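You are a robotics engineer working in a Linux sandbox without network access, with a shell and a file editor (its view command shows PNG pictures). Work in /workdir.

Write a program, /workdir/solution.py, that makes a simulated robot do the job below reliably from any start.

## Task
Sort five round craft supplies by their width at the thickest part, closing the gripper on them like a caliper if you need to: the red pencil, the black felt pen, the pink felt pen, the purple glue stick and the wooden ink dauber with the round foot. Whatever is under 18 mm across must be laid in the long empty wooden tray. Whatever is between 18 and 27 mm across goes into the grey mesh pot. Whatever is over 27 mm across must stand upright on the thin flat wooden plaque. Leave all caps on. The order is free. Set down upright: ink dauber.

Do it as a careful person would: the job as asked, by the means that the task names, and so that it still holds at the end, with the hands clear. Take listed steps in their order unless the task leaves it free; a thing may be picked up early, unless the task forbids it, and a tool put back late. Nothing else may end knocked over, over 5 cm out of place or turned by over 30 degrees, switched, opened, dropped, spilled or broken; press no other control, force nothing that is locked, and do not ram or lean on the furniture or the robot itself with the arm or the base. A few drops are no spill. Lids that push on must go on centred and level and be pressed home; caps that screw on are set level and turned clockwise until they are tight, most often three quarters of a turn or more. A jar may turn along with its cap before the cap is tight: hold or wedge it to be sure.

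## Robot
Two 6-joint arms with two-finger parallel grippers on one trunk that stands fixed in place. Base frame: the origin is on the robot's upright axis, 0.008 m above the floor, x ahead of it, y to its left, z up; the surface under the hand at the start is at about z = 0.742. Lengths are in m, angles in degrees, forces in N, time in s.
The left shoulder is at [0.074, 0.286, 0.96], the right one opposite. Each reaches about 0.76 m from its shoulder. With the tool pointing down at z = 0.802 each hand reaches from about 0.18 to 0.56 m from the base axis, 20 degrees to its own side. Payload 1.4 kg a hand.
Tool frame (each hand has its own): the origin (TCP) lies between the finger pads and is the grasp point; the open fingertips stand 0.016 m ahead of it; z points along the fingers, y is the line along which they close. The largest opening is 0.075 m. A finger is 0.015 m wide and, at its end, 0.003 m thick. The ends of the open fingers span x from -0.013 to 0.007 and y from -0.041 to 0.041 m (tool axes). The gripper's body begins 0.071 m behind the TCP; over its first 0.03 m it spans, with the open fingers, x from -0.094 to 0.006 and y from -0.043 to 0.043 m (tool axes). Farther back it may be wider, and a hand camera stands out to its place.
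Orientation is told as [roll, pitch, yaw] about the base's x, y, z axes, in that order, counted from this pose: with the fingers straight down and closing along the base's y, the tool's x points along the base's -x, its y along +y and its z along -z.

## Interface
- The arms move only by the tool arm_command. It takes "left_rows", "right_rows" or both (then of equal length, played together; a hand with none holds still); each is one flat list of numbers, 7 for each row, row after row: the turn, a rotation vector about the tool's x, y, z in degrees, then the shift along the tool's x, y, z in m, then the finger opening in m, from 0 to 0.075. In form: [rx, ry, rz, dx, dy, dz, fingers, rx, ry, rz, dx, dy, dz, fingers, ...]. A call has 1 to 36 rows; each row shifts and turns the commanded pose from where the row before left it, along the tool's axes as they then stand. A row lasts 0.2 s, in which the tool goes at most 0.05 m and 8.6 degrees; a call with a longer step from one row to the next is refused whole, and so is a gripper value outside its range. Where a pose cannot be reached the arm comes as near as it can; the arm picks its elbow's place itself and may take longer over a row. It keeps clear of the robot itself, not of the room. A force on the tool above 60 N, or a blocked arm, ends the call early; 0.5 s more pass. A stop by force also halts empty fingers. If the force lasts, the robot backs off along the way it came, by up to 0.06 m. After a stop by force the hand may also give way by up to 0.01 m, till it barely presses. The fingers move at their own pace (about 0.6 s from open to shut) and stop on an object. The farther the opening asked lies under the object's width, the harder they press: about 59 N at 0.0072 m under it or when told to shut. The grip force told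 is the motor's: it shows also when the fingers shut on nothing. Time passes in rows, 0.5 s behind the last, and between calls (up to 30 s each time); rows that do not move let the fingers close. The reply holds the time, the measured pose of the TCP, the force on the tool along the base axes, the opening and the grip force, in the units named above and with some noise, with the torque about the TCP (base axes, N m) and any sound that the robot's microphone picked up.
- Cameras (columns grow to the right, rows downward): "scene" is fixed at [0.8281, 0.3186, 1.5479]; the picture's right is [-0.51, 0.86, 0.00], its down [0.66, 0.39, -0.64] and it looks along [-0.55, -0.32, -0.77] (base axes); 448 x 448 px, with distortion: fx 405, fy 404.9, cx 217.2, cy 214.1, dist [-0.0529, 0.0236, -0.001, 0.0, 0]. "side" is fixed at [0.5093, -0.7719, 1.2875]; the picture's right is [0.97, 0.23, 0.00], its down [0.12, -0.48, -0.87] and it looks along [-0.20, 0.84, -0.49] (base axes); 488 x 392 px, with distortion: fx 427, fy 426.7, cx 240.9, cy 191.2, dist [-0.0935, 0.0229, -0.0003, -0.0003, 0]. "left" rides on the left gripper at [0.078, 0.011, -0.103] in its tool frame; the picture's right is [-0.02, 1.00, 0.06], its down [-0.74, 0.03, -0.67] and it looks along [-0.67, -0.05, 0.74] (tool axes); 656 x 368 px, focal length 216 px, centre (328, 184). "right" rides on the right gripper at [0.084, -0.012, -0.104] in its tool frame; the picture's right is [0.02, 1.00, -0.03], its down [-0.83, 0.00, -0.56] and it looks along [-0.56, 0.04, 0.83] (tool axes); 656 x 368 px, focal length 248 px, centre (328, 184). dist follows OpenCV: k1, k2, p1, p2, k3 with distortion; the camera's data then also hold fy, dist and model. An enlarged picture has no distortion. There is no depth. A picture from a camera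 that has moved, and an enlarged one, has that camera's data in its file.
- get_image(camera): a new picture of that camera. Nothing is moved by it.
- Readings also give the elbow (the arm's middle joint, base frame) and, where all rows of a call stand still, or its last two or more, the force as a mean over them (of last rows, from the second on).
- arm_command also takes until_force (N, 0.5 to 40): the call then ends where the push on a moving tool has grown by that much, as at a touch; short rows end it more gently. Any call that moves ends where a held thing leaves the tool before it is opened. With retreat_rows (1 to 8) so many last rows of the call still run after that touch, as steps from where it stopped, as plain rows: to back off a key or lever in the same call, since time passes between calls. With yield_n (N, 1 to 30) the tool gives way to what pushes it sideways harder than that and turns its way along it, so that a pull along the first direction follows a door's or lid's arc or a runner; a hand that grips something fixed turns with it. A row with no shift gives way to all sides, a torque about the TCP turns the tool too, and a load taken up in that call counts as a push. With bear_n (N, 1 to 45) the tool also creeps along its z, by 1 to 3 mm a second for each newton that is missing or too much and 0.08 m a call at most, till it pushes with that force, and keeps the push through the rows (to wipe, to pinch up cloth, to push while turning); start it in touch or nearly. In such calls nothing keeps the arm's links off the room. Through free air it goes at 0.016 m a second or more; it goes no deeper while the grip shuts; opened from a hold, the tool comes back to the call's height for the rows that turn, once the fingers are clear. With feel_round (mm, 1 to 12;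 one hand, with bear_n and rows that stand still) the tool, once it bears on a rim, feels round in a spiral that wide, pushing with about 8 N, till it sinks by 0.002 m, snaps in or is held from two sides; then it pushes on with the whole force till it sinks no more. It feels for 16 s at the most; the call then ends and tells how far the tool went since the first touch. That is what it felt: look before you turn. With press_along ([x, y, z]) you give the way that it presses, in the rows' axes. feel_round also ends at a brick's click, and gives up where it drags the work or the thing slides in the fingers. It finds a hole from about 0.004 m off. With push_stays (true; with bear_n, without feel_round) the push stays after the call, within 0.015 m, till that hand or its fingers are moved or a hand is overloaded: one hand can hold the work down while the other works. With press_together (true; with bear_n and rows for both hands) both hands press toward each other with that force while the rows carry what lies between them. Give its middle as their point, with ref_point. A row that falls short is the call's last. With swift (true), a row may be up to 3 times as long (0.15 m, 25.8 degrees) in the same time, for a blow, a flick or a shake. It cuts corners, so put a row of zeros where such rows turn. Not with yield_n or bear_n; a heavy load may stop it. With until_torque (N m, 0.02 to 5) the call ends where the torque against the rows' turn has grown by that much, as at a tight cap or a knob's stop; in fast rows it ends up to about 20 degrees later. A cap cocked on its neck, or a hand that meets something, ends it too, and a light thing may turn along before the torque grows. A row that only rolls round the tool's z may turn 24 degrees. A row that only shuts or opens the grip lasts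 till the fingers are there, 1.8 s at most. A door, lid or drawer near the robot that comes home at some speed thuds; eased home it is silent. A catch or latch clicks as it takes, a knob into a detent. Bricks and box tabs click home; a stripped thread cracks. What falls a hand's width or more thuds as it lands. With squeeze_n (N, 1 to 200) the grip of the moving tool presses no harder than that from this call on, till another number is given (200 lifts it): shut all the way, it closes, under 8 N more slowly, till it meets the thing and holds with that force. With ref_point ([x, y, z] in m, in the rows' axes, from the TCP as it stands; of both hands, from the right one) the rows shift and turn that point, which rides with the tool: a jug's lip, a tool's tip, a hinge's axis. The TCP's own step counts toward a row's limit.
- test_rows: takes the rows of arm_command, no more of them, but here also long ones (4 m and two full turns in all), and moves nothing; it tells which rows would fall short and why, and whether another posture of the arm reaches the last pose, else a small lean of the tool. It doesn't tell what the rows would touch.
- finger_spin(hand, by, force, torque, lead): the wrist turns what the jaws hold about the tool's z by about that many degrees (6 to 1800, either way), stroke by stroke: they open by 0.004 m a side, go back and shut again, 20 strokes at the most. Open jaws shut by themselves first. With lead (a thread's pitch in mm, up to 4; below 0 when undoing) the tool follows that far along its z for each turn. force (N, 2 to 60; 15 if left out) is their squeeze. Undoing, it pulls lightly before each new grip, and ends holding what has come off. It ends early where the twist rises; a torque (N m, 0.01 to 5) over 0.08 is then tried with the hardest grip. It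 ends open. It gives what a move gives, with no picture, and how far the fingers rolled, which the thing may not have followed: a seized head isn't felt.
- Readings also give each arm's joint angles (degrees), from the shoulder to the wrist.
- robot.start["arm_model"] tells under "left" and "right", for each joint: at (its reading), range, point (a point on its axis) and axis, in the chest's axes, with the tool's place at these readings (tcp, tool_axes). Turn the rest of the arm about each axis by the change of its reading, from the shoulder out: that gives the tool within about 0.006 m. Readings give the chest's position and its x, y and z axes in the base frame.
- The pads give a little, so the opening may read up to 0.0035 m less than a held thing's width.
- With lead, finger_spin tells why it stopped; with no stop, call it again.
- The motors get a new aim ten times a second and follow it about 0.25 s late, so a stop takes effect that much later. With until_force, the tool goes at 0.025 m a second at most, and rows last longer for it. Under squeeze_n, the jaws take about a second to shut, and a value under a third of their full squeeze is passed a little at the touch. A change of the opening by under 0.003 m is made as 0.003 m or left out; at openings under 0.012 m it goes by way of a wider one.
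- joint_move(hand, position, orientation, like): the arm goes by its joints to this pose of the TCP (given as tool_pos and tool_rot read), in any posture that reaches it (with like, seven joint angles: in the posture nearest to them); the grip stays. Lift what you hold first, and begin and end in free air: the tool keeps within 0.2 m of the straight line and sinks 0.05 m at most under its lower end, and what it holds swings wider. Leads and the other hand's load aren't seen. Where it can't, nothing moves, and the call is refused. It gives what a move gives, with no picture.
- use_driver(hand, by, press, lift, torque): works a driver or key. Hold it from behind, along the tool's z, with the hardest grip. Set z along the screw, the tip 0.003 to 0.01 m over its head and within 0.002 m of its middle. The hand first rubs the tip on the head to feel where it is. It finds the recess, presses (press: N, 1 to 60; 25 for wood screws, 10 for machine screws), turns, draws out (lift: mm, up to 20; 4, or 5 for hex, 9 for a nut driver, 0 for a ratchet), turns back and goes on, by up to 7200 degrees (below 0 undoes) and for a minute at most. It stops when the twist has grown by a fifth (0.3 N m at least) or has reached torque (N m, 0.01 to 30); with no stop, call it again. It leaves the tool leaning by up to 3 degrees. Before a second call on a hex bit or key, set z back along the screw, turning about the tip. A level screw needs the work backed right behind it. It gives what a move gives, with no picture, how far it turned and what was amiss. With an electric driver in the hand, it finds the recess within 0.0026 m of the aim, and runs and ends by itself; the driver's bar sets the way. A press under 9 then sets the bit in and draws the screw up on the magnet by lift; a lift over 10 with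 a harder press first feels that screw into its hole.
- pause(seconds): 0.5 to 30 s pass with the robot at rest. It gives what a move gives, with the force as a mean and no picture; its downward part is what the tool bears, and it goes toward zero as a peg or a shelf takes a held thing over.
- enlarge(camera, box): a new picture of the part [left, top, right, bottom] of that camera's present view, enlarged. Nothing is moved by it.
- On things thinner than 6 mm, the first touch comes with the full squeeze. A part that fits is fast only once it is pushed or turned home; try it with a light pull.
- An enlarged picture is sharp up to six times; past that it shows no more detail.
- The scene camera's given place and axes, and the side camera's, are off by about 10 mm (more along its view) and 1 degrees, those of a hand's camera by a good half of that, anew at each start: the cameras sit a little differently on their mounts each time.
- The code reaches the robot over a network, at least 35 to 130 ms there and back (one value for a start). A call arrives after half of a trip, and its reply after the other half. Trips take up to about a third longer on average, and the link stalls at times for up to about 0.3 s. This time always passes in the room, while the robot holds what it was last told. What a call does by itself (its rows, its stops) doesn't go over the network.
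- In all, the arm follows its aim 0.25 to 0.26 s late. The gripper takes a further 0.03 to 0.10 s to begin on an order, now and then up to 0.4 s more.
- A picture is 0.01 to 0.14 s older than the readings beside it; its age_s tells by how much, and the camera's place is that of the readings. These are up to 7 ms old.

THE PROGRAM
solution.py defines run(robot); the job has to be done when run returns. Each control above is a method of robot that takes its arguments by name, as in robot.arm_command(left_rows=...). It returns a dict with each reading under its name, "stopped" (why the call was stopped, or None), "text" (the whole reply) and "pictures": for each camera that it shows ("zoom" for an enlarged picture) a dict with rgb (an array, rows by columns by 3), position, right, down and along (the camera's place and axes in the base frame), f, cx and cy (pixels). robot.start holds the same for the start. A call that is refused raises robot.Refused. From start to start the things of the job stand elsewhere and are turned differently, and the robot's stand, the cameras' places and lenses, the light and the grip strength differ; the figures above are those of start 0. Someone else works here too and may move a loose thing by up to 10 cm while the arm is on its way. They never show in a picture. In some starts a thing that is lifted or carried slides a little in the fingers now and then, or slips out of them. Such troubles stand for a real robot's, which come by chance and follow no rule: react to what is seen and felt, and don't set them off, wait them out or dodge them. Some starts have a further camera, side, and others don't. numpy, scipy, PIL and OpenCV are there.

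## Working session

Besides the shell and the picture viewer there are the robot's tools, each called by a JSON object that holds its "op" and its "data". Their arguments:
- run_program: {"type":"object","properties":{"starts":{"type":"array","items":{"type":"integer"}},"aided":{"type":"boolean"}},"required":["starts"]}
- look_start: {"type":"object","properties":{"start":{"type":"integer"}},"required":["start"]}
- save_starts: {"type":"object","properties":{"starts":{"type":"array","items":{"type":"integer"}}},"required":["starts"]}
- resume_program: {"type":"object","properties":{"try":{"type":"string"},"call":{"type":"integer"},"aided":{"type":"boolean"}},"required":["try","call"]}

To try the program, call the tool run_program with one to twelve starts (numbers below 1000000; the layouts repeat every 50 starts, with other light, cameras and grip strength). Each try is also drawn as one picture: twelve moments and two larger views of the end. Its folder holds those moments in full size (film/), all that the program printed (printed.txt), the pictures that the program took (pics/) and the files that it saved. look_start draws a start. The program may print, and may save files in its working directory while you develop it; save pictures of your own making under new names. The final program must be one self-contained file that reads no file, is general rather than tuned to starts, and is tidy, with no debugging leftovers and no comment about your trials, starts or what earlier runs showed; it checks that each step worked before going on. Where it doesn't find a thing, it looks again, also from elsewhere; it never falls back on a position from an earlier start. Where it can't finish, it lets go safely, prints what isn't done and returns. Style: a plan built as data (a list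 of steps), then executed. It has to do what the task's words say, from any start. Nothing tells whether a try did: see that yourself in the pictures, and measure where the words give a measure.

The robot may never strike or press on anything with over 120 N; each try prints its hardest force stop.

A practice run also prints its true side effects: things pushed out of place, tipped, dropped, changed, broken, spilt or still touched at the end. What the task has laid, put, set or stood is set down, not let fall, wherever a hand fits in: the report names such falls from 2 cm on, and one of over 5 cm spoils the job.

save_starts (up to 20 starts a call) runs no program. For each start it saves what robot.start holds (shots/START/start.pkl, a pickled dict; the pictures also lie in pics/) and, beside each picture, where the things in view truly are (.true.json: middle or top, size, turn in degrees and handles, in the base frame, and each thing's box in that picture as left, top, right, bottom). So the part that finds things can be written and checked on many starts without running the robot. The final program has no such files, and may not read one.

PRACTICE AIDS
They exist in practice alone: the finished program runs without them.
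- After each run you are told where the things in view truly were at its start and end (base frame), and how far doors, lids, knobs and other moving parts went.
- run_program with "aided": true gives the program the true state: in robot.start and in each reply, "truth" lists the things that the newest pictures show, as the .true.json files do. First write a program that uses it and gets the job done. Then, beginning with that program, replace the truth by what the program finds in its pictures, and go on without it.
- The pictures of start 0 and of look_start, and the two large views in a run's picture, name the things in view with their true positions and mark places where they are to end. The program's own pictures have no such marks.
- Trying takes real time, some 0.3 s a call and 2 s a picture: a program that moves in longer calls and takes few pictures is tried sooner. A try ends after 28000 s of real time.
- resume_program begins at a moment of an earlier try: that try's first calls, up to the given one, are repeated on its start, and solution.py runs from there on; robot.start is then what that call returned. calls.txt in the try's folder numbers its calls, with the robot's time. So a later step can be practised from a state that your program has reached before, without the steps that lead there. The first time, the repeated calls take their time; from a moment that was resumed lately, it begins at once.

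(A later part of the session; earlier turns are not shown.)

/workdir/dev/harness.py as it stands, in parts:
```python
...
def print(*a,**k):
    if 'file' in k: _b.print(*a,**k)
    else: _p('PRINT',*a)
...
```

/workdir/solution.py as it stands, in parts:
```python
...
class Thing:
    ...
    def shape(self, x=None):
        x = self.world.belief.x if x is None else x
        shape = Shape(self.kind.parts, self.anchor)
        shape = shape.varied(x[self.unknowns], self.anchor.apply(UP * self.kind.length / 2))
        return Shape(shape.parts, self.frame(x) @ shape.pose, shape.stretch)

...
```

View /workdir/dev/a.png

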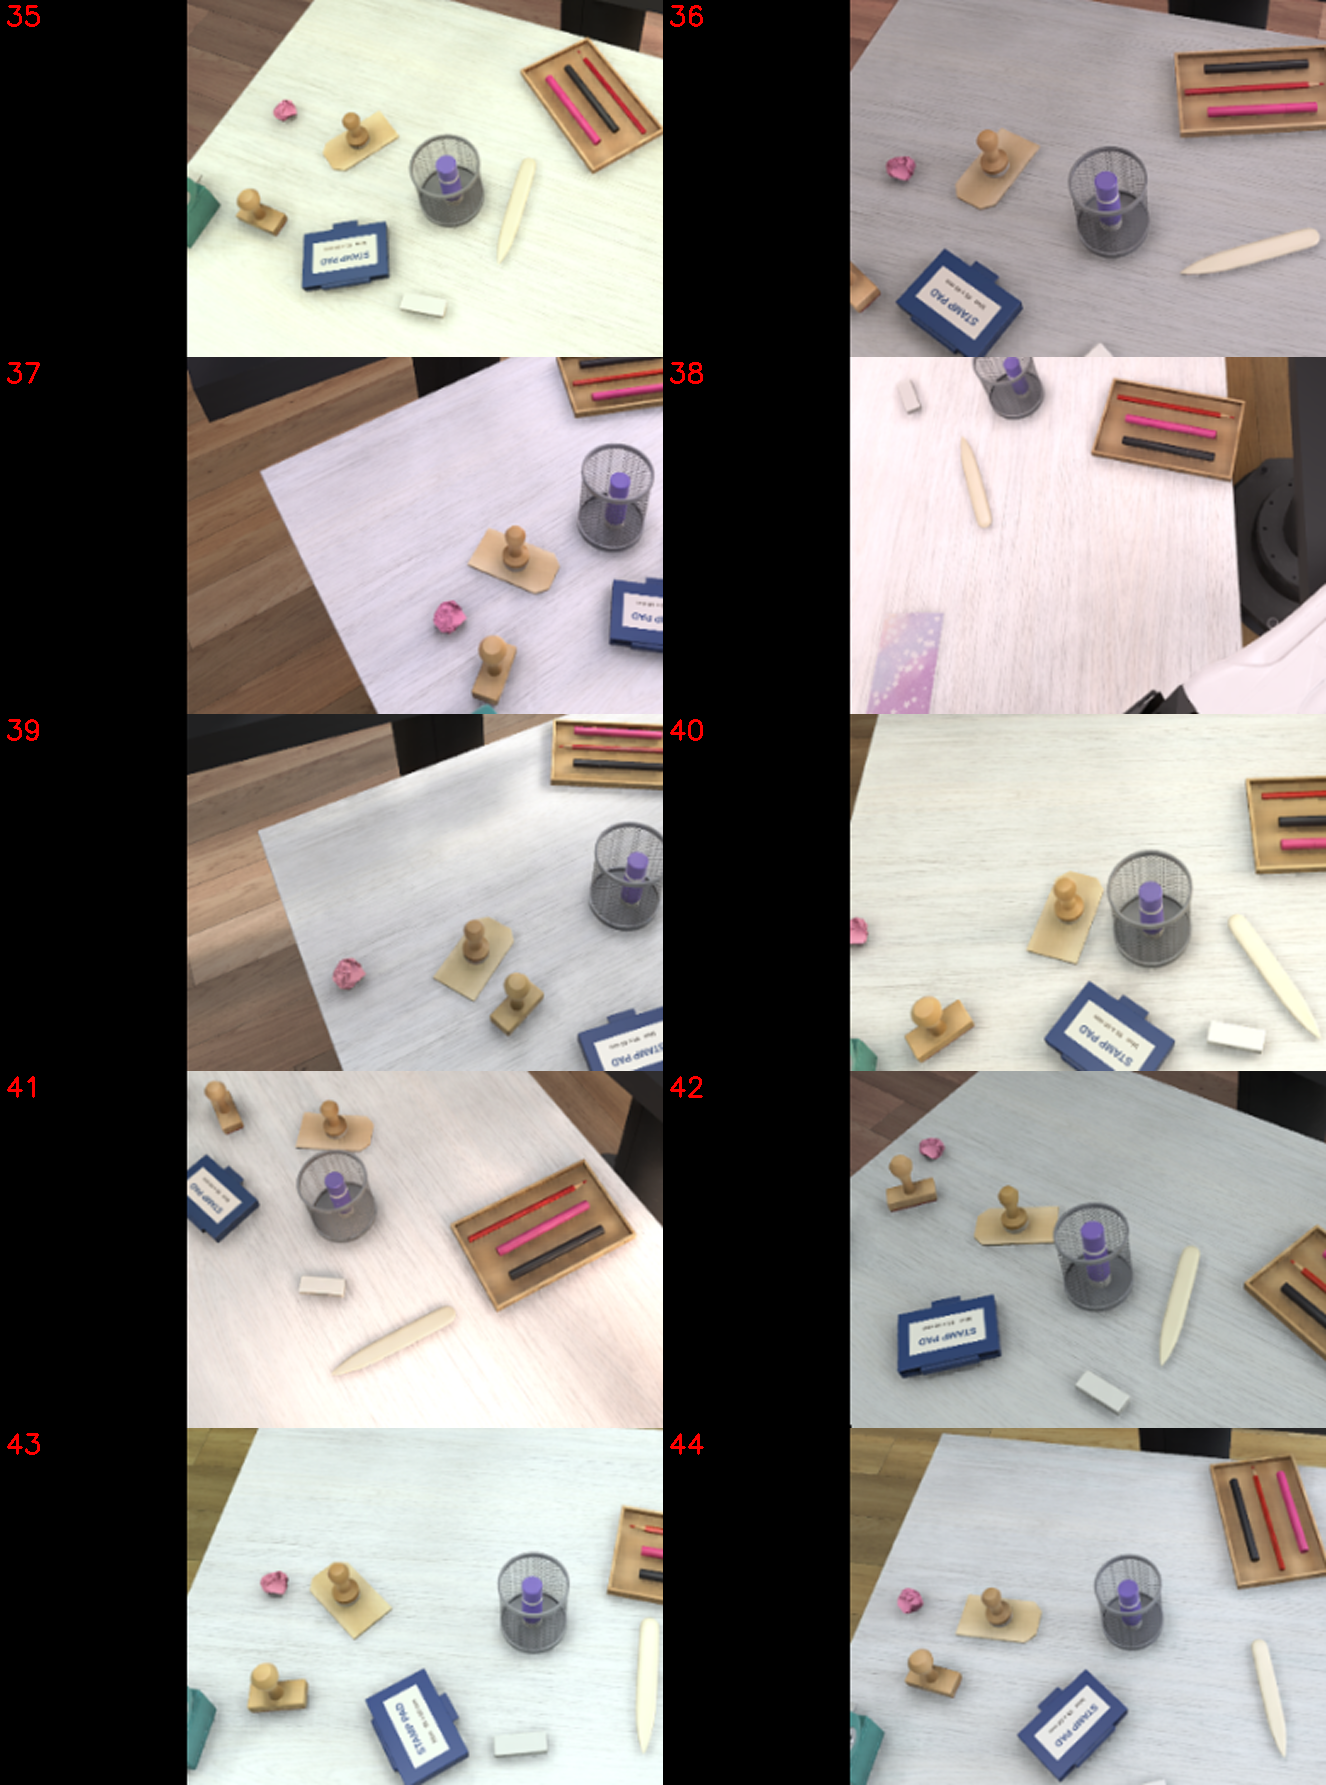

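{"op": "run_program", "data": {"starts": [45,46,47,48,49]}}

```text
start 45: the program ran to its end; ended at 258 s after 130 calls; force stops 0; side effects: none; picture: runs/025_start45/film.png
truly, at the start (base frame, m): black felt pen middle [0.291, 0.235, 0.761], turned -89.0 degrees; pencil tray top [0.391, 0.093, 0.758], turned -2.0 degrees; pink felt pen middle [0.289, -0.055, 0.761], turned -89.0 degrees; red pencil middle [0.33, -0.24, 0.759], turned 74.0 degrees; ink dauber middle [0.441, -0.117, 0.788], turned 111.0 degrees; plaque 2 face top [0.552, -0.22, 0.759], turned 73.0 degrees; glue stick middle [0.45, -0.305, 0.794], turned -88.0 degrees; pen pot top [0.559, -0.072, 0.759], turned -2.0 degrees; glue stick cap middle [0.45, -0.305, 0.83], turned -88.0 degrees; crumpled pink paper ball middle [0.512, -0.343, 0.767], turned -98.0 degrees; black felt pen cap middle [0.24, 0.234, 0.761], turned -89.0 degrees; wooden plaque middle [0.552, -0.22, 0.757], turned 73.0 degrees; pencil tray middle [0.391, 0.093, 0.761], turned -2.0 degrees; rubber stamp middle [0.619, -0.242, 0.792], turned -102.0 degrees; lilac blossom paper middle [0.642, 0.384, 0.757], its own corners [[0.676, 0.46, 0.755], [0.68, 0.31, 0.755], [0.679, 0.31, 0.756], [0.676, 0.46, 0.756]], 51% lying open; pen pot middle [0.559, -0.072, 0.803], turned -2.0 degrees
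truly, at the end (base frame, m): black felt pen middle [0.394, 0.127, 0.764], turned -92.0 degrees; pencil tray top [0.391, 0.093, 0.758], turned -2.0 degrees; pink felt pen middle [0.392, 0.06, 0.764], turned -92.0 degrees; red pencil middle [0.39, 0.093, 0.762], turned -2.0 degrees; ink dauber middle [0.553, -0.218, 0.792], turned 94.0 degrees; plaque 2 face top [0.552, -0.22, 0.759], turned 73.0 degrees; glue stick middle [0.565, -0.071, 0.798], turned -83.0 degrees; pen pot top [0.559, -0.072, 0.759], turned -2.0 degrees; crumpled pink paper ball middle [0.512, -0.343, 0.767], turned -98.0 degrees; crumpled green paper ball middle [0.512, 0.693, 0.769], turned -89.0 degrees; black felt pen cap middle [0.343, 0.129, 0.764], turned -92.0 degrees
truly, parts that move: ink pad lid turns from 0 (shut) to 120 (open) degrees: -0 at the start, -0 to -0 on the way, -0 at the end; sharpener crank turns from 0 (shut) to 360 (open) degrees: 0 at the start, 0 to 0 on the way, 0 at the end
ink dauber: 31.1 mm across, goes to the plaque
black felt pen: 11.9 mm across, goes to the tray
pink felt pen: 12.3 mm across, goes to the tray
red pencil: 7.4 mm across, goes to the tray
glue stick: 24.2 mm across, goes to the pot
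All five supplies are sorted.

start 46: the program ran to its end; ended at 256 s after 133 calls; force stops 0; side effects: none; picture: runs/025_start46/film.png
truly, at the start (base frame, m): black felt pen middle [0.202, 0.329, 0.757], turned -83.0 degrees; pencil tray top [0.349, 0.189, 0.754], turned -84.0 degrees; pink felt pen middle [0.226, 0.04, 0.757], turned -83.0 degrees; red pencil middle [0.313, -0.084, 0.755], turned -75.0 degrees; ink dauber middle [0.394, -0.231, 0.783], turned 99.0 degrees; plaque 2 face top [0.497, -0.127, 0.755], turned 147.0 degrees; glue stick middle [0.395, -0.013, 0.791], turned -87.0 degrees; pen pot top [0.491, 0.066, 0.755], turned -74.0 degrees; bone folder middle [0.49, 0.217, 0.754], turned -41.0 degrees; pencil tray middle [0.349, 0.189, 0.757], turned -84.0 degrees; crumpled pink paper ball middle [0.548, -0.208, 0.765], turned -139.0 degrees; wooden plaque middle [0.497, -0.127, 0.753], turned 147.0 degrees; pen pot middle [0.491, 0.066, 0.801], turned -74.0 degrees; black felt pen cap middle [0.152, 0.323, 0.757], turned -83.0 degrees; lilac blossom paper middle [0.538, 0.509, 0.753], its own corners [[0.565, 0.588, 0.751], [0.582, 0.439, 0.751], [0.582, 0.439, 0.751], [0.565, 0.587, 0.751]], 51% lying open; red paper cube figure middle [0.639, 0.385, 0.764], turned -73.0 degrees
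truly, at the end (base frame, m): black felt pen middle [0.353, 0.189, 0.76], turned 6.0 degrees; pencil tray top [0.353, 0.189, 0.754], turned -84.0 degrees; pink felt pen middle [0.381, 0.195, 0.76], turned 6.0 degrees; red pencil middle [0.319, 0.185, 0.758], turned -84.0 degrees; ink dauber middle [0.495, -0.127, 0.787], turned 109.0 degrees; plaque 2 face top [0.497, -0.127, 0.755], turned 147.0 degrees; glue stick middle [0.486, 0.066, 0.795], turned -72.0 degrees; pen pot top [0.489, 0.065, 0.755], turned -74.0 degrees; lilac blossom paper middle [0.538, 0.509, 0.753], its own corners [[0.565, 0.588, 0.751], [0.582, 0.439, 0.751], [0.582, 0.439, 0.751], [0.565, 0.587, 0.751]], 51% lying open; pencil tray middle [0.353, 0.189, 0.757], turned -84.0 degrees; bone folder middle [0.49, 0.217, 0.754], turned -41.0 degrees; black felt pen cap middle [0.359, 0.139, 0.76], turned 6.0 degrees; pink felt pen cap middle [0.386, 0.145, 0.76], turned 6.0 degrees; red paper cube figure middle [0.639, 0.385, 0.764], turned -73.0 degrees; crumpled pink paper ball middle [0.548, -0.208, 0.765], turned -139.0 degrees
truly, parts that move: sharpener crank turns from 0 (shut) to 360 (open) degrees: 0 at the start, 0 to 0 on the way, 0 at the end; ink pad lid turns from 0 (shut) to 120 (open) degrees: -0 at the start, -0 to -0 on the way, -0 at the end
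ink dauber: 31.1 mm across, goes to the plaque
red pencil: 7.4 mm across, goes to the tray
pink felt pen: 12.2 mm across, goes to the tray
glue stick: 24.3 mm across, goes to the pot
black felt pen: 12.0 mm across, goes to the tray
All five supplies are sorted.

start 47: the program ran to its end; ended at 274 s after 135 calls; force stops 0; side effects: none; picture: runs/025_start47/film.png
truly, at the start (base frame, m): black felt pen middle [0.28, 0.269, 0.757], turned -95.0 degrees; pencil tray top [0.323, 0.084, 0.753], turned -4.0 degrees; pink felt pen middle [0.243, -0.019, 0.757], turned -95.0 degrees; red pencil middle [0.301, -0.257, 0.754], turned -88.0 degrees; ink dauber middle [0.399, -0.31, 0.783], turned -108.0 degrees; plaque 2 face top [0.447, -0.208, 0.754], turned 62.0 degrees; glue stick middle [0.394, -0.136, 0.79], turned -85.0 degrees; pen pot top [0.527, -0.015, 0.754], turned 45.0 degrees; glue stick cap middle [0.394, -0.136, 0.827], turned -85.0 degrees; black felt pen cap middle [0.229, 0.274, 0.757], turned -95.0 degrees; wooden plaque middle [0.447, -0.208, 0.753], turned 62.0 degrees; pink felt pen cap middle [0.192, -0.014, 0.757], turned -95.0 degrees; pencil tray middle [0.323, 0.084, 0.757], turned -4.0 degrees; crumpled pink paper ball middle [0.436, -0.365, 0.763], turned -64.0 degrees; pen pot middle [0.527, -0.015, 0.797], turned 45.0 degrees; bone folder middle [0.554, 0.114, 0.754], turned -21.0 degrees
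truly, at the end (base frame, m): black felt pen middle [0.323, 0.085, 0.76], turned -94.0 degrees; pencil tray top [0.323, 0.084, 0.753], turned -4.0 degrees; pink felt pen middle [0.327, 0.118, 0.76], turned -94.0 degrees; red pencil middle [0.319, 0.05, 0.757], turned -3.0 degrees; ink dauber middle [0.445, -0.209, 0.787], turned -94.0 degrees; plaque 2 face top [0.447, -0.208, 0.754], turned 62.0 degrees; glue stick middle [0.525, -0.017, 0.794], turned -59.0 degrees; pen pot top [0.527, -0.015, 0.754], turned 45.0 degrees; crumpled pink paper ball middle [0.436, -0.365, 0.763], turned -64.0 degrees; wooden plaque middle [0.447, -0.208, 0.753], turned 62.0 degrees; pink felt pen cap middle [0.276, 0.121, 0.76], turned -94.0 degrees; black felt pen cap middle [0.273, 0.088, 0.76], turned -94.0 degrees
truly, parts that move: sharpener crank turns from 0 (shut) to 360 (open) degrees: 0 at the start, 0 to 0 on the way, 0 at the end; ink pad lid turns from 0 (shut) to 120 (open) degrees: -0 at the start, -0 to -0 on the way, -0 at the end
ink dauber: 31.2 mm across, goes to the plaque
red pencil: 7.4 mm across, goes to the tray
pink felt pen: 12.3 mm across, goes to the tray
glue stick: 24.3 mm across, goes to the pot
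black felt pen: 12.6 mm across, goes to the tray
All five supplies are sorted.

start 48: the program ran to its end; ended at 264 s after 133 calls; force stops 0; side effects: none; picture: runs/025_start48/film.png
truly, at the start (base frame, m): black felt pen middle [0.272, 0.236, 0.748], turned -88.0 degrees; pencil tray top [0.409, 0.148, 0.744], turned 21.0 degrees; pink felt pen middle [0.271, -0.054, 0.748], turned -88.0 degrees; red pencil middle [0.336, -0.083, 0.745], turned -169.0 degrees; ink dauber middle [0.421, -0.238, 0.774], turned -61.0 degrees; plaque 2 face top [0.503, -0.155, 0.745], turned 100.0 degrees; glue stick middle [0.448, -0.135, 0.779], turned -68.0 degrees; pen pot top [0.459, -0.012, 0.745], turned 97.0 degrees; pink felt pen cap middle [0.221, -0.056, 0.748], turned -88.0 degrees; glue stick cap middle [0.448, -0.135, 0.814], turned -68.0 degrees; black felt pen cap middle [0.222, 0.235, 0.748], turned -88.0 degrees; pencil tray middle [0.409, 0.148, 0.748], turned 21.0 degrees; pen pot middle [0.459, -0.012, 0.789], turned 97.0 degrees; wooden plaque middle [0.503, -0.155, 0.744], turned 100.0 degrees; lilac blossom paper middle [0.622, 0.387, 0.743], its own corners [[0.656, 0.463, 0.742], [0.66, 0.313, 0.742], [0.66, 0.313, 0.742], [0.656, 0.463, 0.742]], 51% lying open
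truly, at the end (base frame, m): black felt pen middle [0.401, 0.18, 0.751], turned -69.0 degrees; pencil tray top [0.409, 0.148, 0.744], turned 21.0 degrees; pink felt pen middle [0.422, 0.117, 0.751], turned -69.0 degrees; red pencil middle [0.41, 0.148, 0.748], turned 21.0 degrees; ink dauber middle [0.503, -0.155, 0.778], turned -53.0 degrees; plaque 2 face top [0.503, -0.155, 0.745], turned 100.0 degrees; glue stick middle [0.461, -0.011, 0.783], turned -55.0 degrees; pen pot top [0.459, -0.012, 0.745], turned 97.0 degrees; black felt pen cap middle [0.353, 0.163, 0.751], turned -69.0 degrees; crumpled green paper ball middle [0.531, 0.715, 0.755], turned -139.0 degrees; pencil tray middle [0.409, 0.148, 0.748], turned 21.0 degrees; lilac blossom paper middle [0.622, 0.387, 0.743], its own corners [[0.656, 0.463, 0.742], [0.66, 0.313, 0.742], [0.66, 0.313, 0.742], [0.656, 0.463, 0.742]], 51% lying open; red paper vase middle [0.629, 0.589, 0.765], turned -79.0 degrees; rubber stamp middle [0.586, -0.267, 0.779], turned -68.0 degrees
truly, parts that move: ink pad lid turns from 0 (shut) to 120 (open) degrees: -0 at the start, -0 to -0 on the way, -0 at the end
ink dauber: 31.0 mm across, goes to the plaque
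black felt pen: 12.1 mm across, goes to the tray
pink felt pen: 12.3 mm across, goes to the tray
red pencil: 7.4 mm across, goes to the tray
glue stick: 22.5 mm across, goes to the pot
All five supplies are sorted.

start 49: the program ran to its end; ended at 255 s after 130 calls; force stops 0; side effects: none; picture: runs/025_start49/film.png
truly, at the start (base frame, m): black felt pen middle [0.236, 0.213, 0.747], turned -92.0 degrees; pencil tray top [0.361, 0.022, 0.743], turned 92.0 degrees; pink felt pen middle [0.218, -0.076, 0.747], turned -92.0 degrees; red pencil middle [0.237, -0.223, 0.744], turned -132.0 degrees; ink dauber middle [0.333, -0.313, 0.773], turned -108.0 degrees; plaque 2 face top [0.435, -0.236, 0.744], turned 60.0 degrees; glue stick middle [0.373, -0.153, 0.783], turned -73.0 degrees; pen pot top [0.504, -0.072, 0.745], turned -76.0 degrees; glue stick cap middle [0.373, -0.153, 0.822], turned -73.0 degrees; wooden plaque middle [0.435, -0.236, 0.743], turned 60.0 degrees; black felt pen cap middle [0.185, 0.215, 0.747], turned -92.0 degrees; crumpled pink paper ball middle [0.421, -0.385, 0.753], turned -54.0 degrees; pen pot middle [0.504, -0.072, 0.79], turned -76.0 degrees; pink felt pen cap middle [0.167, -0.075, 0.747], turned -92.0 degrees; rubber stamp middle [0.528, -0.366, 0.778], turned -62.0 degrees; pencil tray middle [0.361, 0.022, 0.747], turned 92.0 degrees
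truly, at the end (base frame, m): black felt pen middle [0.395, 0.022, 0.75], turned -178.0 degrees; pencil tray top [0.36, 0.022, 0.743], turned 92.0 degrees; pink felt pen middle [0.361, 0.025, 0.75], turned 2.0 degrees; red pencil middle [0.325, 0.021, 0.747], turned -88.0 degrees; ink dauber middle [0.434, -0.236, 0.777], turned -96.0 degrees; plaque 2 face top [0.435, -0.236, 0.744], turned 60.0 degrees; glue stick middle [0.504, -0.072, 0.787], turned -71.0 degrees; pen pot top [0.504, -0.072, 0.745], turned -76.0 degrees; crumpled pink paper ball middle [0.421, -0.385, 0.753], turned -54.0 degrees; rubber stamp middle [0.528, -0.366, 0.778], turned -62.0 degrees; wooden plaque middle [0.435, -0.236, 0.743], turned 60.0 degrees; cotton swab middle [0.596, 0.536, 0.777], turned -110.0 degrees; cotton swab middle [0.598, 0.536, 0.777], turned 8.0 degrees; cotton swab middle [0.601, 0.53, 0.777], turned -19.0 degrees; cotton swab middle [0.6, 0.542, 0.777], turned 3.0 degrees; cotton swab middle [0.602, 0.535, 0.778], turned -78.0 degrees
truly, parts that move: sharpener crank turns from 0 (shut) to 360 (open) degrees: 0 at the start, 0 to 0 on the way, 0 at the end; ink pad lid turns from 0 (shut) to 120 (open) degrees: -0 at the start, -0 to -0 on the way, -0 at the end
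ink dauber: 31.2 mm across, goes to the plaque
red pencil: 7.5 mm across, goes to the tray
black felt pen: 12.2 mm across, goes to the tray
glue stick: 25.7 mm across, goes to the pot
pink felt pen: 12.6 mm across, goes to the tray
All five supplies are sorted.
```

```bash
cd /workdir && export OMP_NUM_THREADS=1 && md5sum solution.py && python - <<'E'
import glob,cv2,numpy as np
ims=[]
for s in range(45,50):
    im=cv2.imread(sorted(glob.glob(f'runs/025_start{s}/film/*.png'))[-1])
    c=np.nonzero(im.max(axis=(0,2))>0)[0];im=im[:,110:im.shape[1]-110].copy();cv2.putText(im,str(s),(5,25),0,.9,(0,0,255),2);ims.append(im)
ims.append(np.zeros_like(ims[0]))
cv2.imwrite('dev/a.png',np.vstack([np.hstack(ims[:3]),np.hstack(ims[3:])]))
D={45:((.391,.093,-2),(.394,.127,-92),(.392,.06,-92),(.39,.093,-2),(.553,-.218,.792),(.552,-.22,.759),(.565,-.071,.798),(.559,-.072,.759)),
46:((.353,.189,-84),(.353,.189,6),(.381,.195,6),(.319,.185,-84),(.495,-.127,.787),(.497,-.127,.755),(.486,.066,.795),(.489,.065,.755)),
47:((.323,.084,-4),(.323,.085,-94),(.327,.118,-94),(.319,.05,-3),(.445,-.209,.787),(.447,-.208,.754),(.525,-.017,.794),(.527,-.015,.754)),
48:((.409,.148,21),(.401,.18,-69),(.422,.117,-69),(.41,.148,21),(.503,-.155,.778),(.503,-.155,.745),(.461,-.011,.783),(.459,-.012,.745)),
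49:((.36,.022,92),(.395,.022,-178),(.361,.025,2),(.325,.021,-88),(.434,-.236,.777),(.435,-.236,.744),(.504,-.072,.787),(.504,-.072,.745))}
u=lambda a:np.array([np.cos(np.radians(a)),np.sin(np.radians(a))])
for s,(t,b,p,r,d,q,g,o) in D.items():
    R=np.array([u(t[2]),u(t[2]+90)]);m=[]
    for it,L,off in((b,.133,90),(p,.133,90),(r,.175,0)):
        e=np.array([np.array(it[:2])+k*L/2*u(it[2]+off)-t[:2] for k in(-1,1)])@R.T
        m.append(int(((np.array([.096,.0585])-np.abs(e)).min())*1000))
    print(s,'tray margins mm',m,'dauber off/height',round(np.hypot(d[0]-q[0],d[1]-q[1])*1000),round((d[2]-q[2])*1000),'glue off/height',round(np.hypot(g[0]-o[0],g[1]-o[1])*1000),round((g[2]-o[2])*1000))
E
```

```text
ab882fce304ac39bf5715a17fa502045  solution.py
45 tray margins mm [24, 25, 7] dauber off/height 2 33 glue off/height 6 39
46 tray margins mm [29, 26, 8] dauber off/height 2 32 glue off/height 3 40
47 tray margins mm [29, 24, 6] dauber off/height 2 33 glue off/height 3 40
48 tray margins mm [25, 24, 7] dauber off/height 0 33 glue off/height 2 38
49 tray margins mm [23, 26, 8] dauber off/height 1 33 glue off/height 0 42
```

View /workdir/dev/a.png

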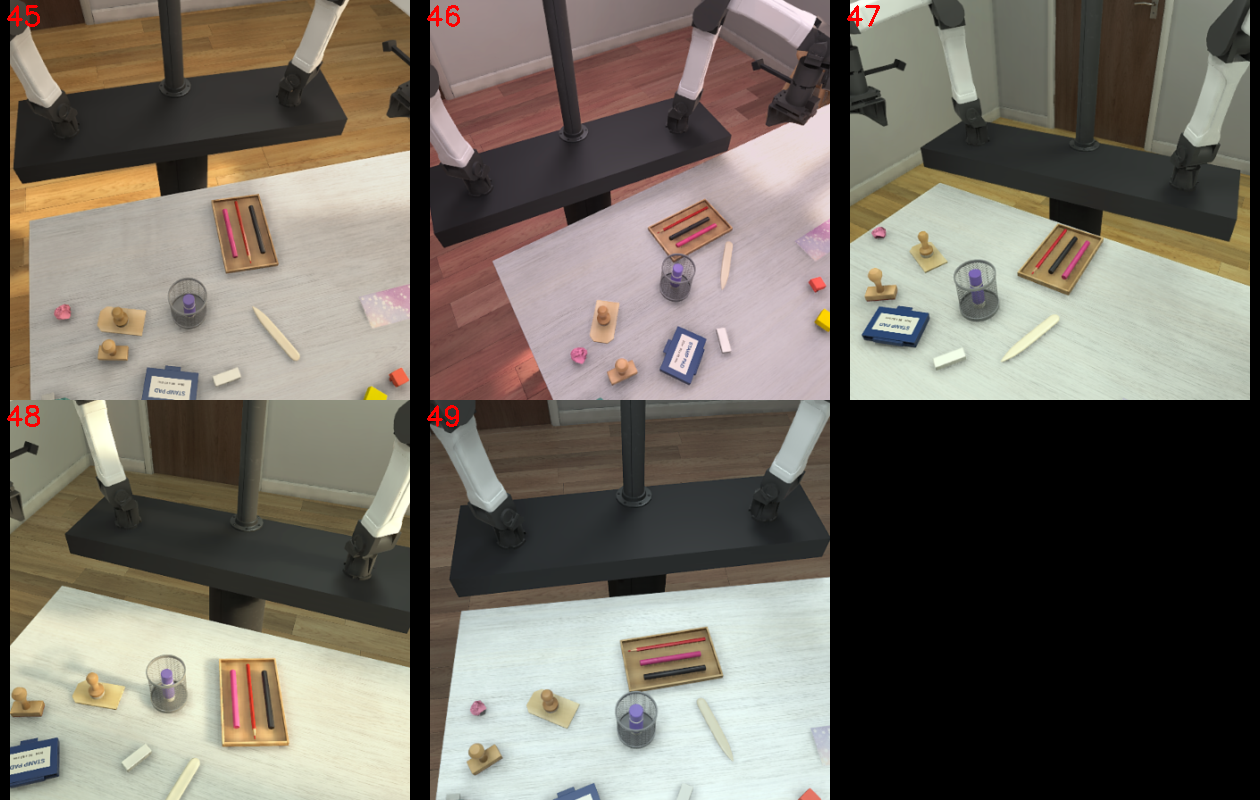

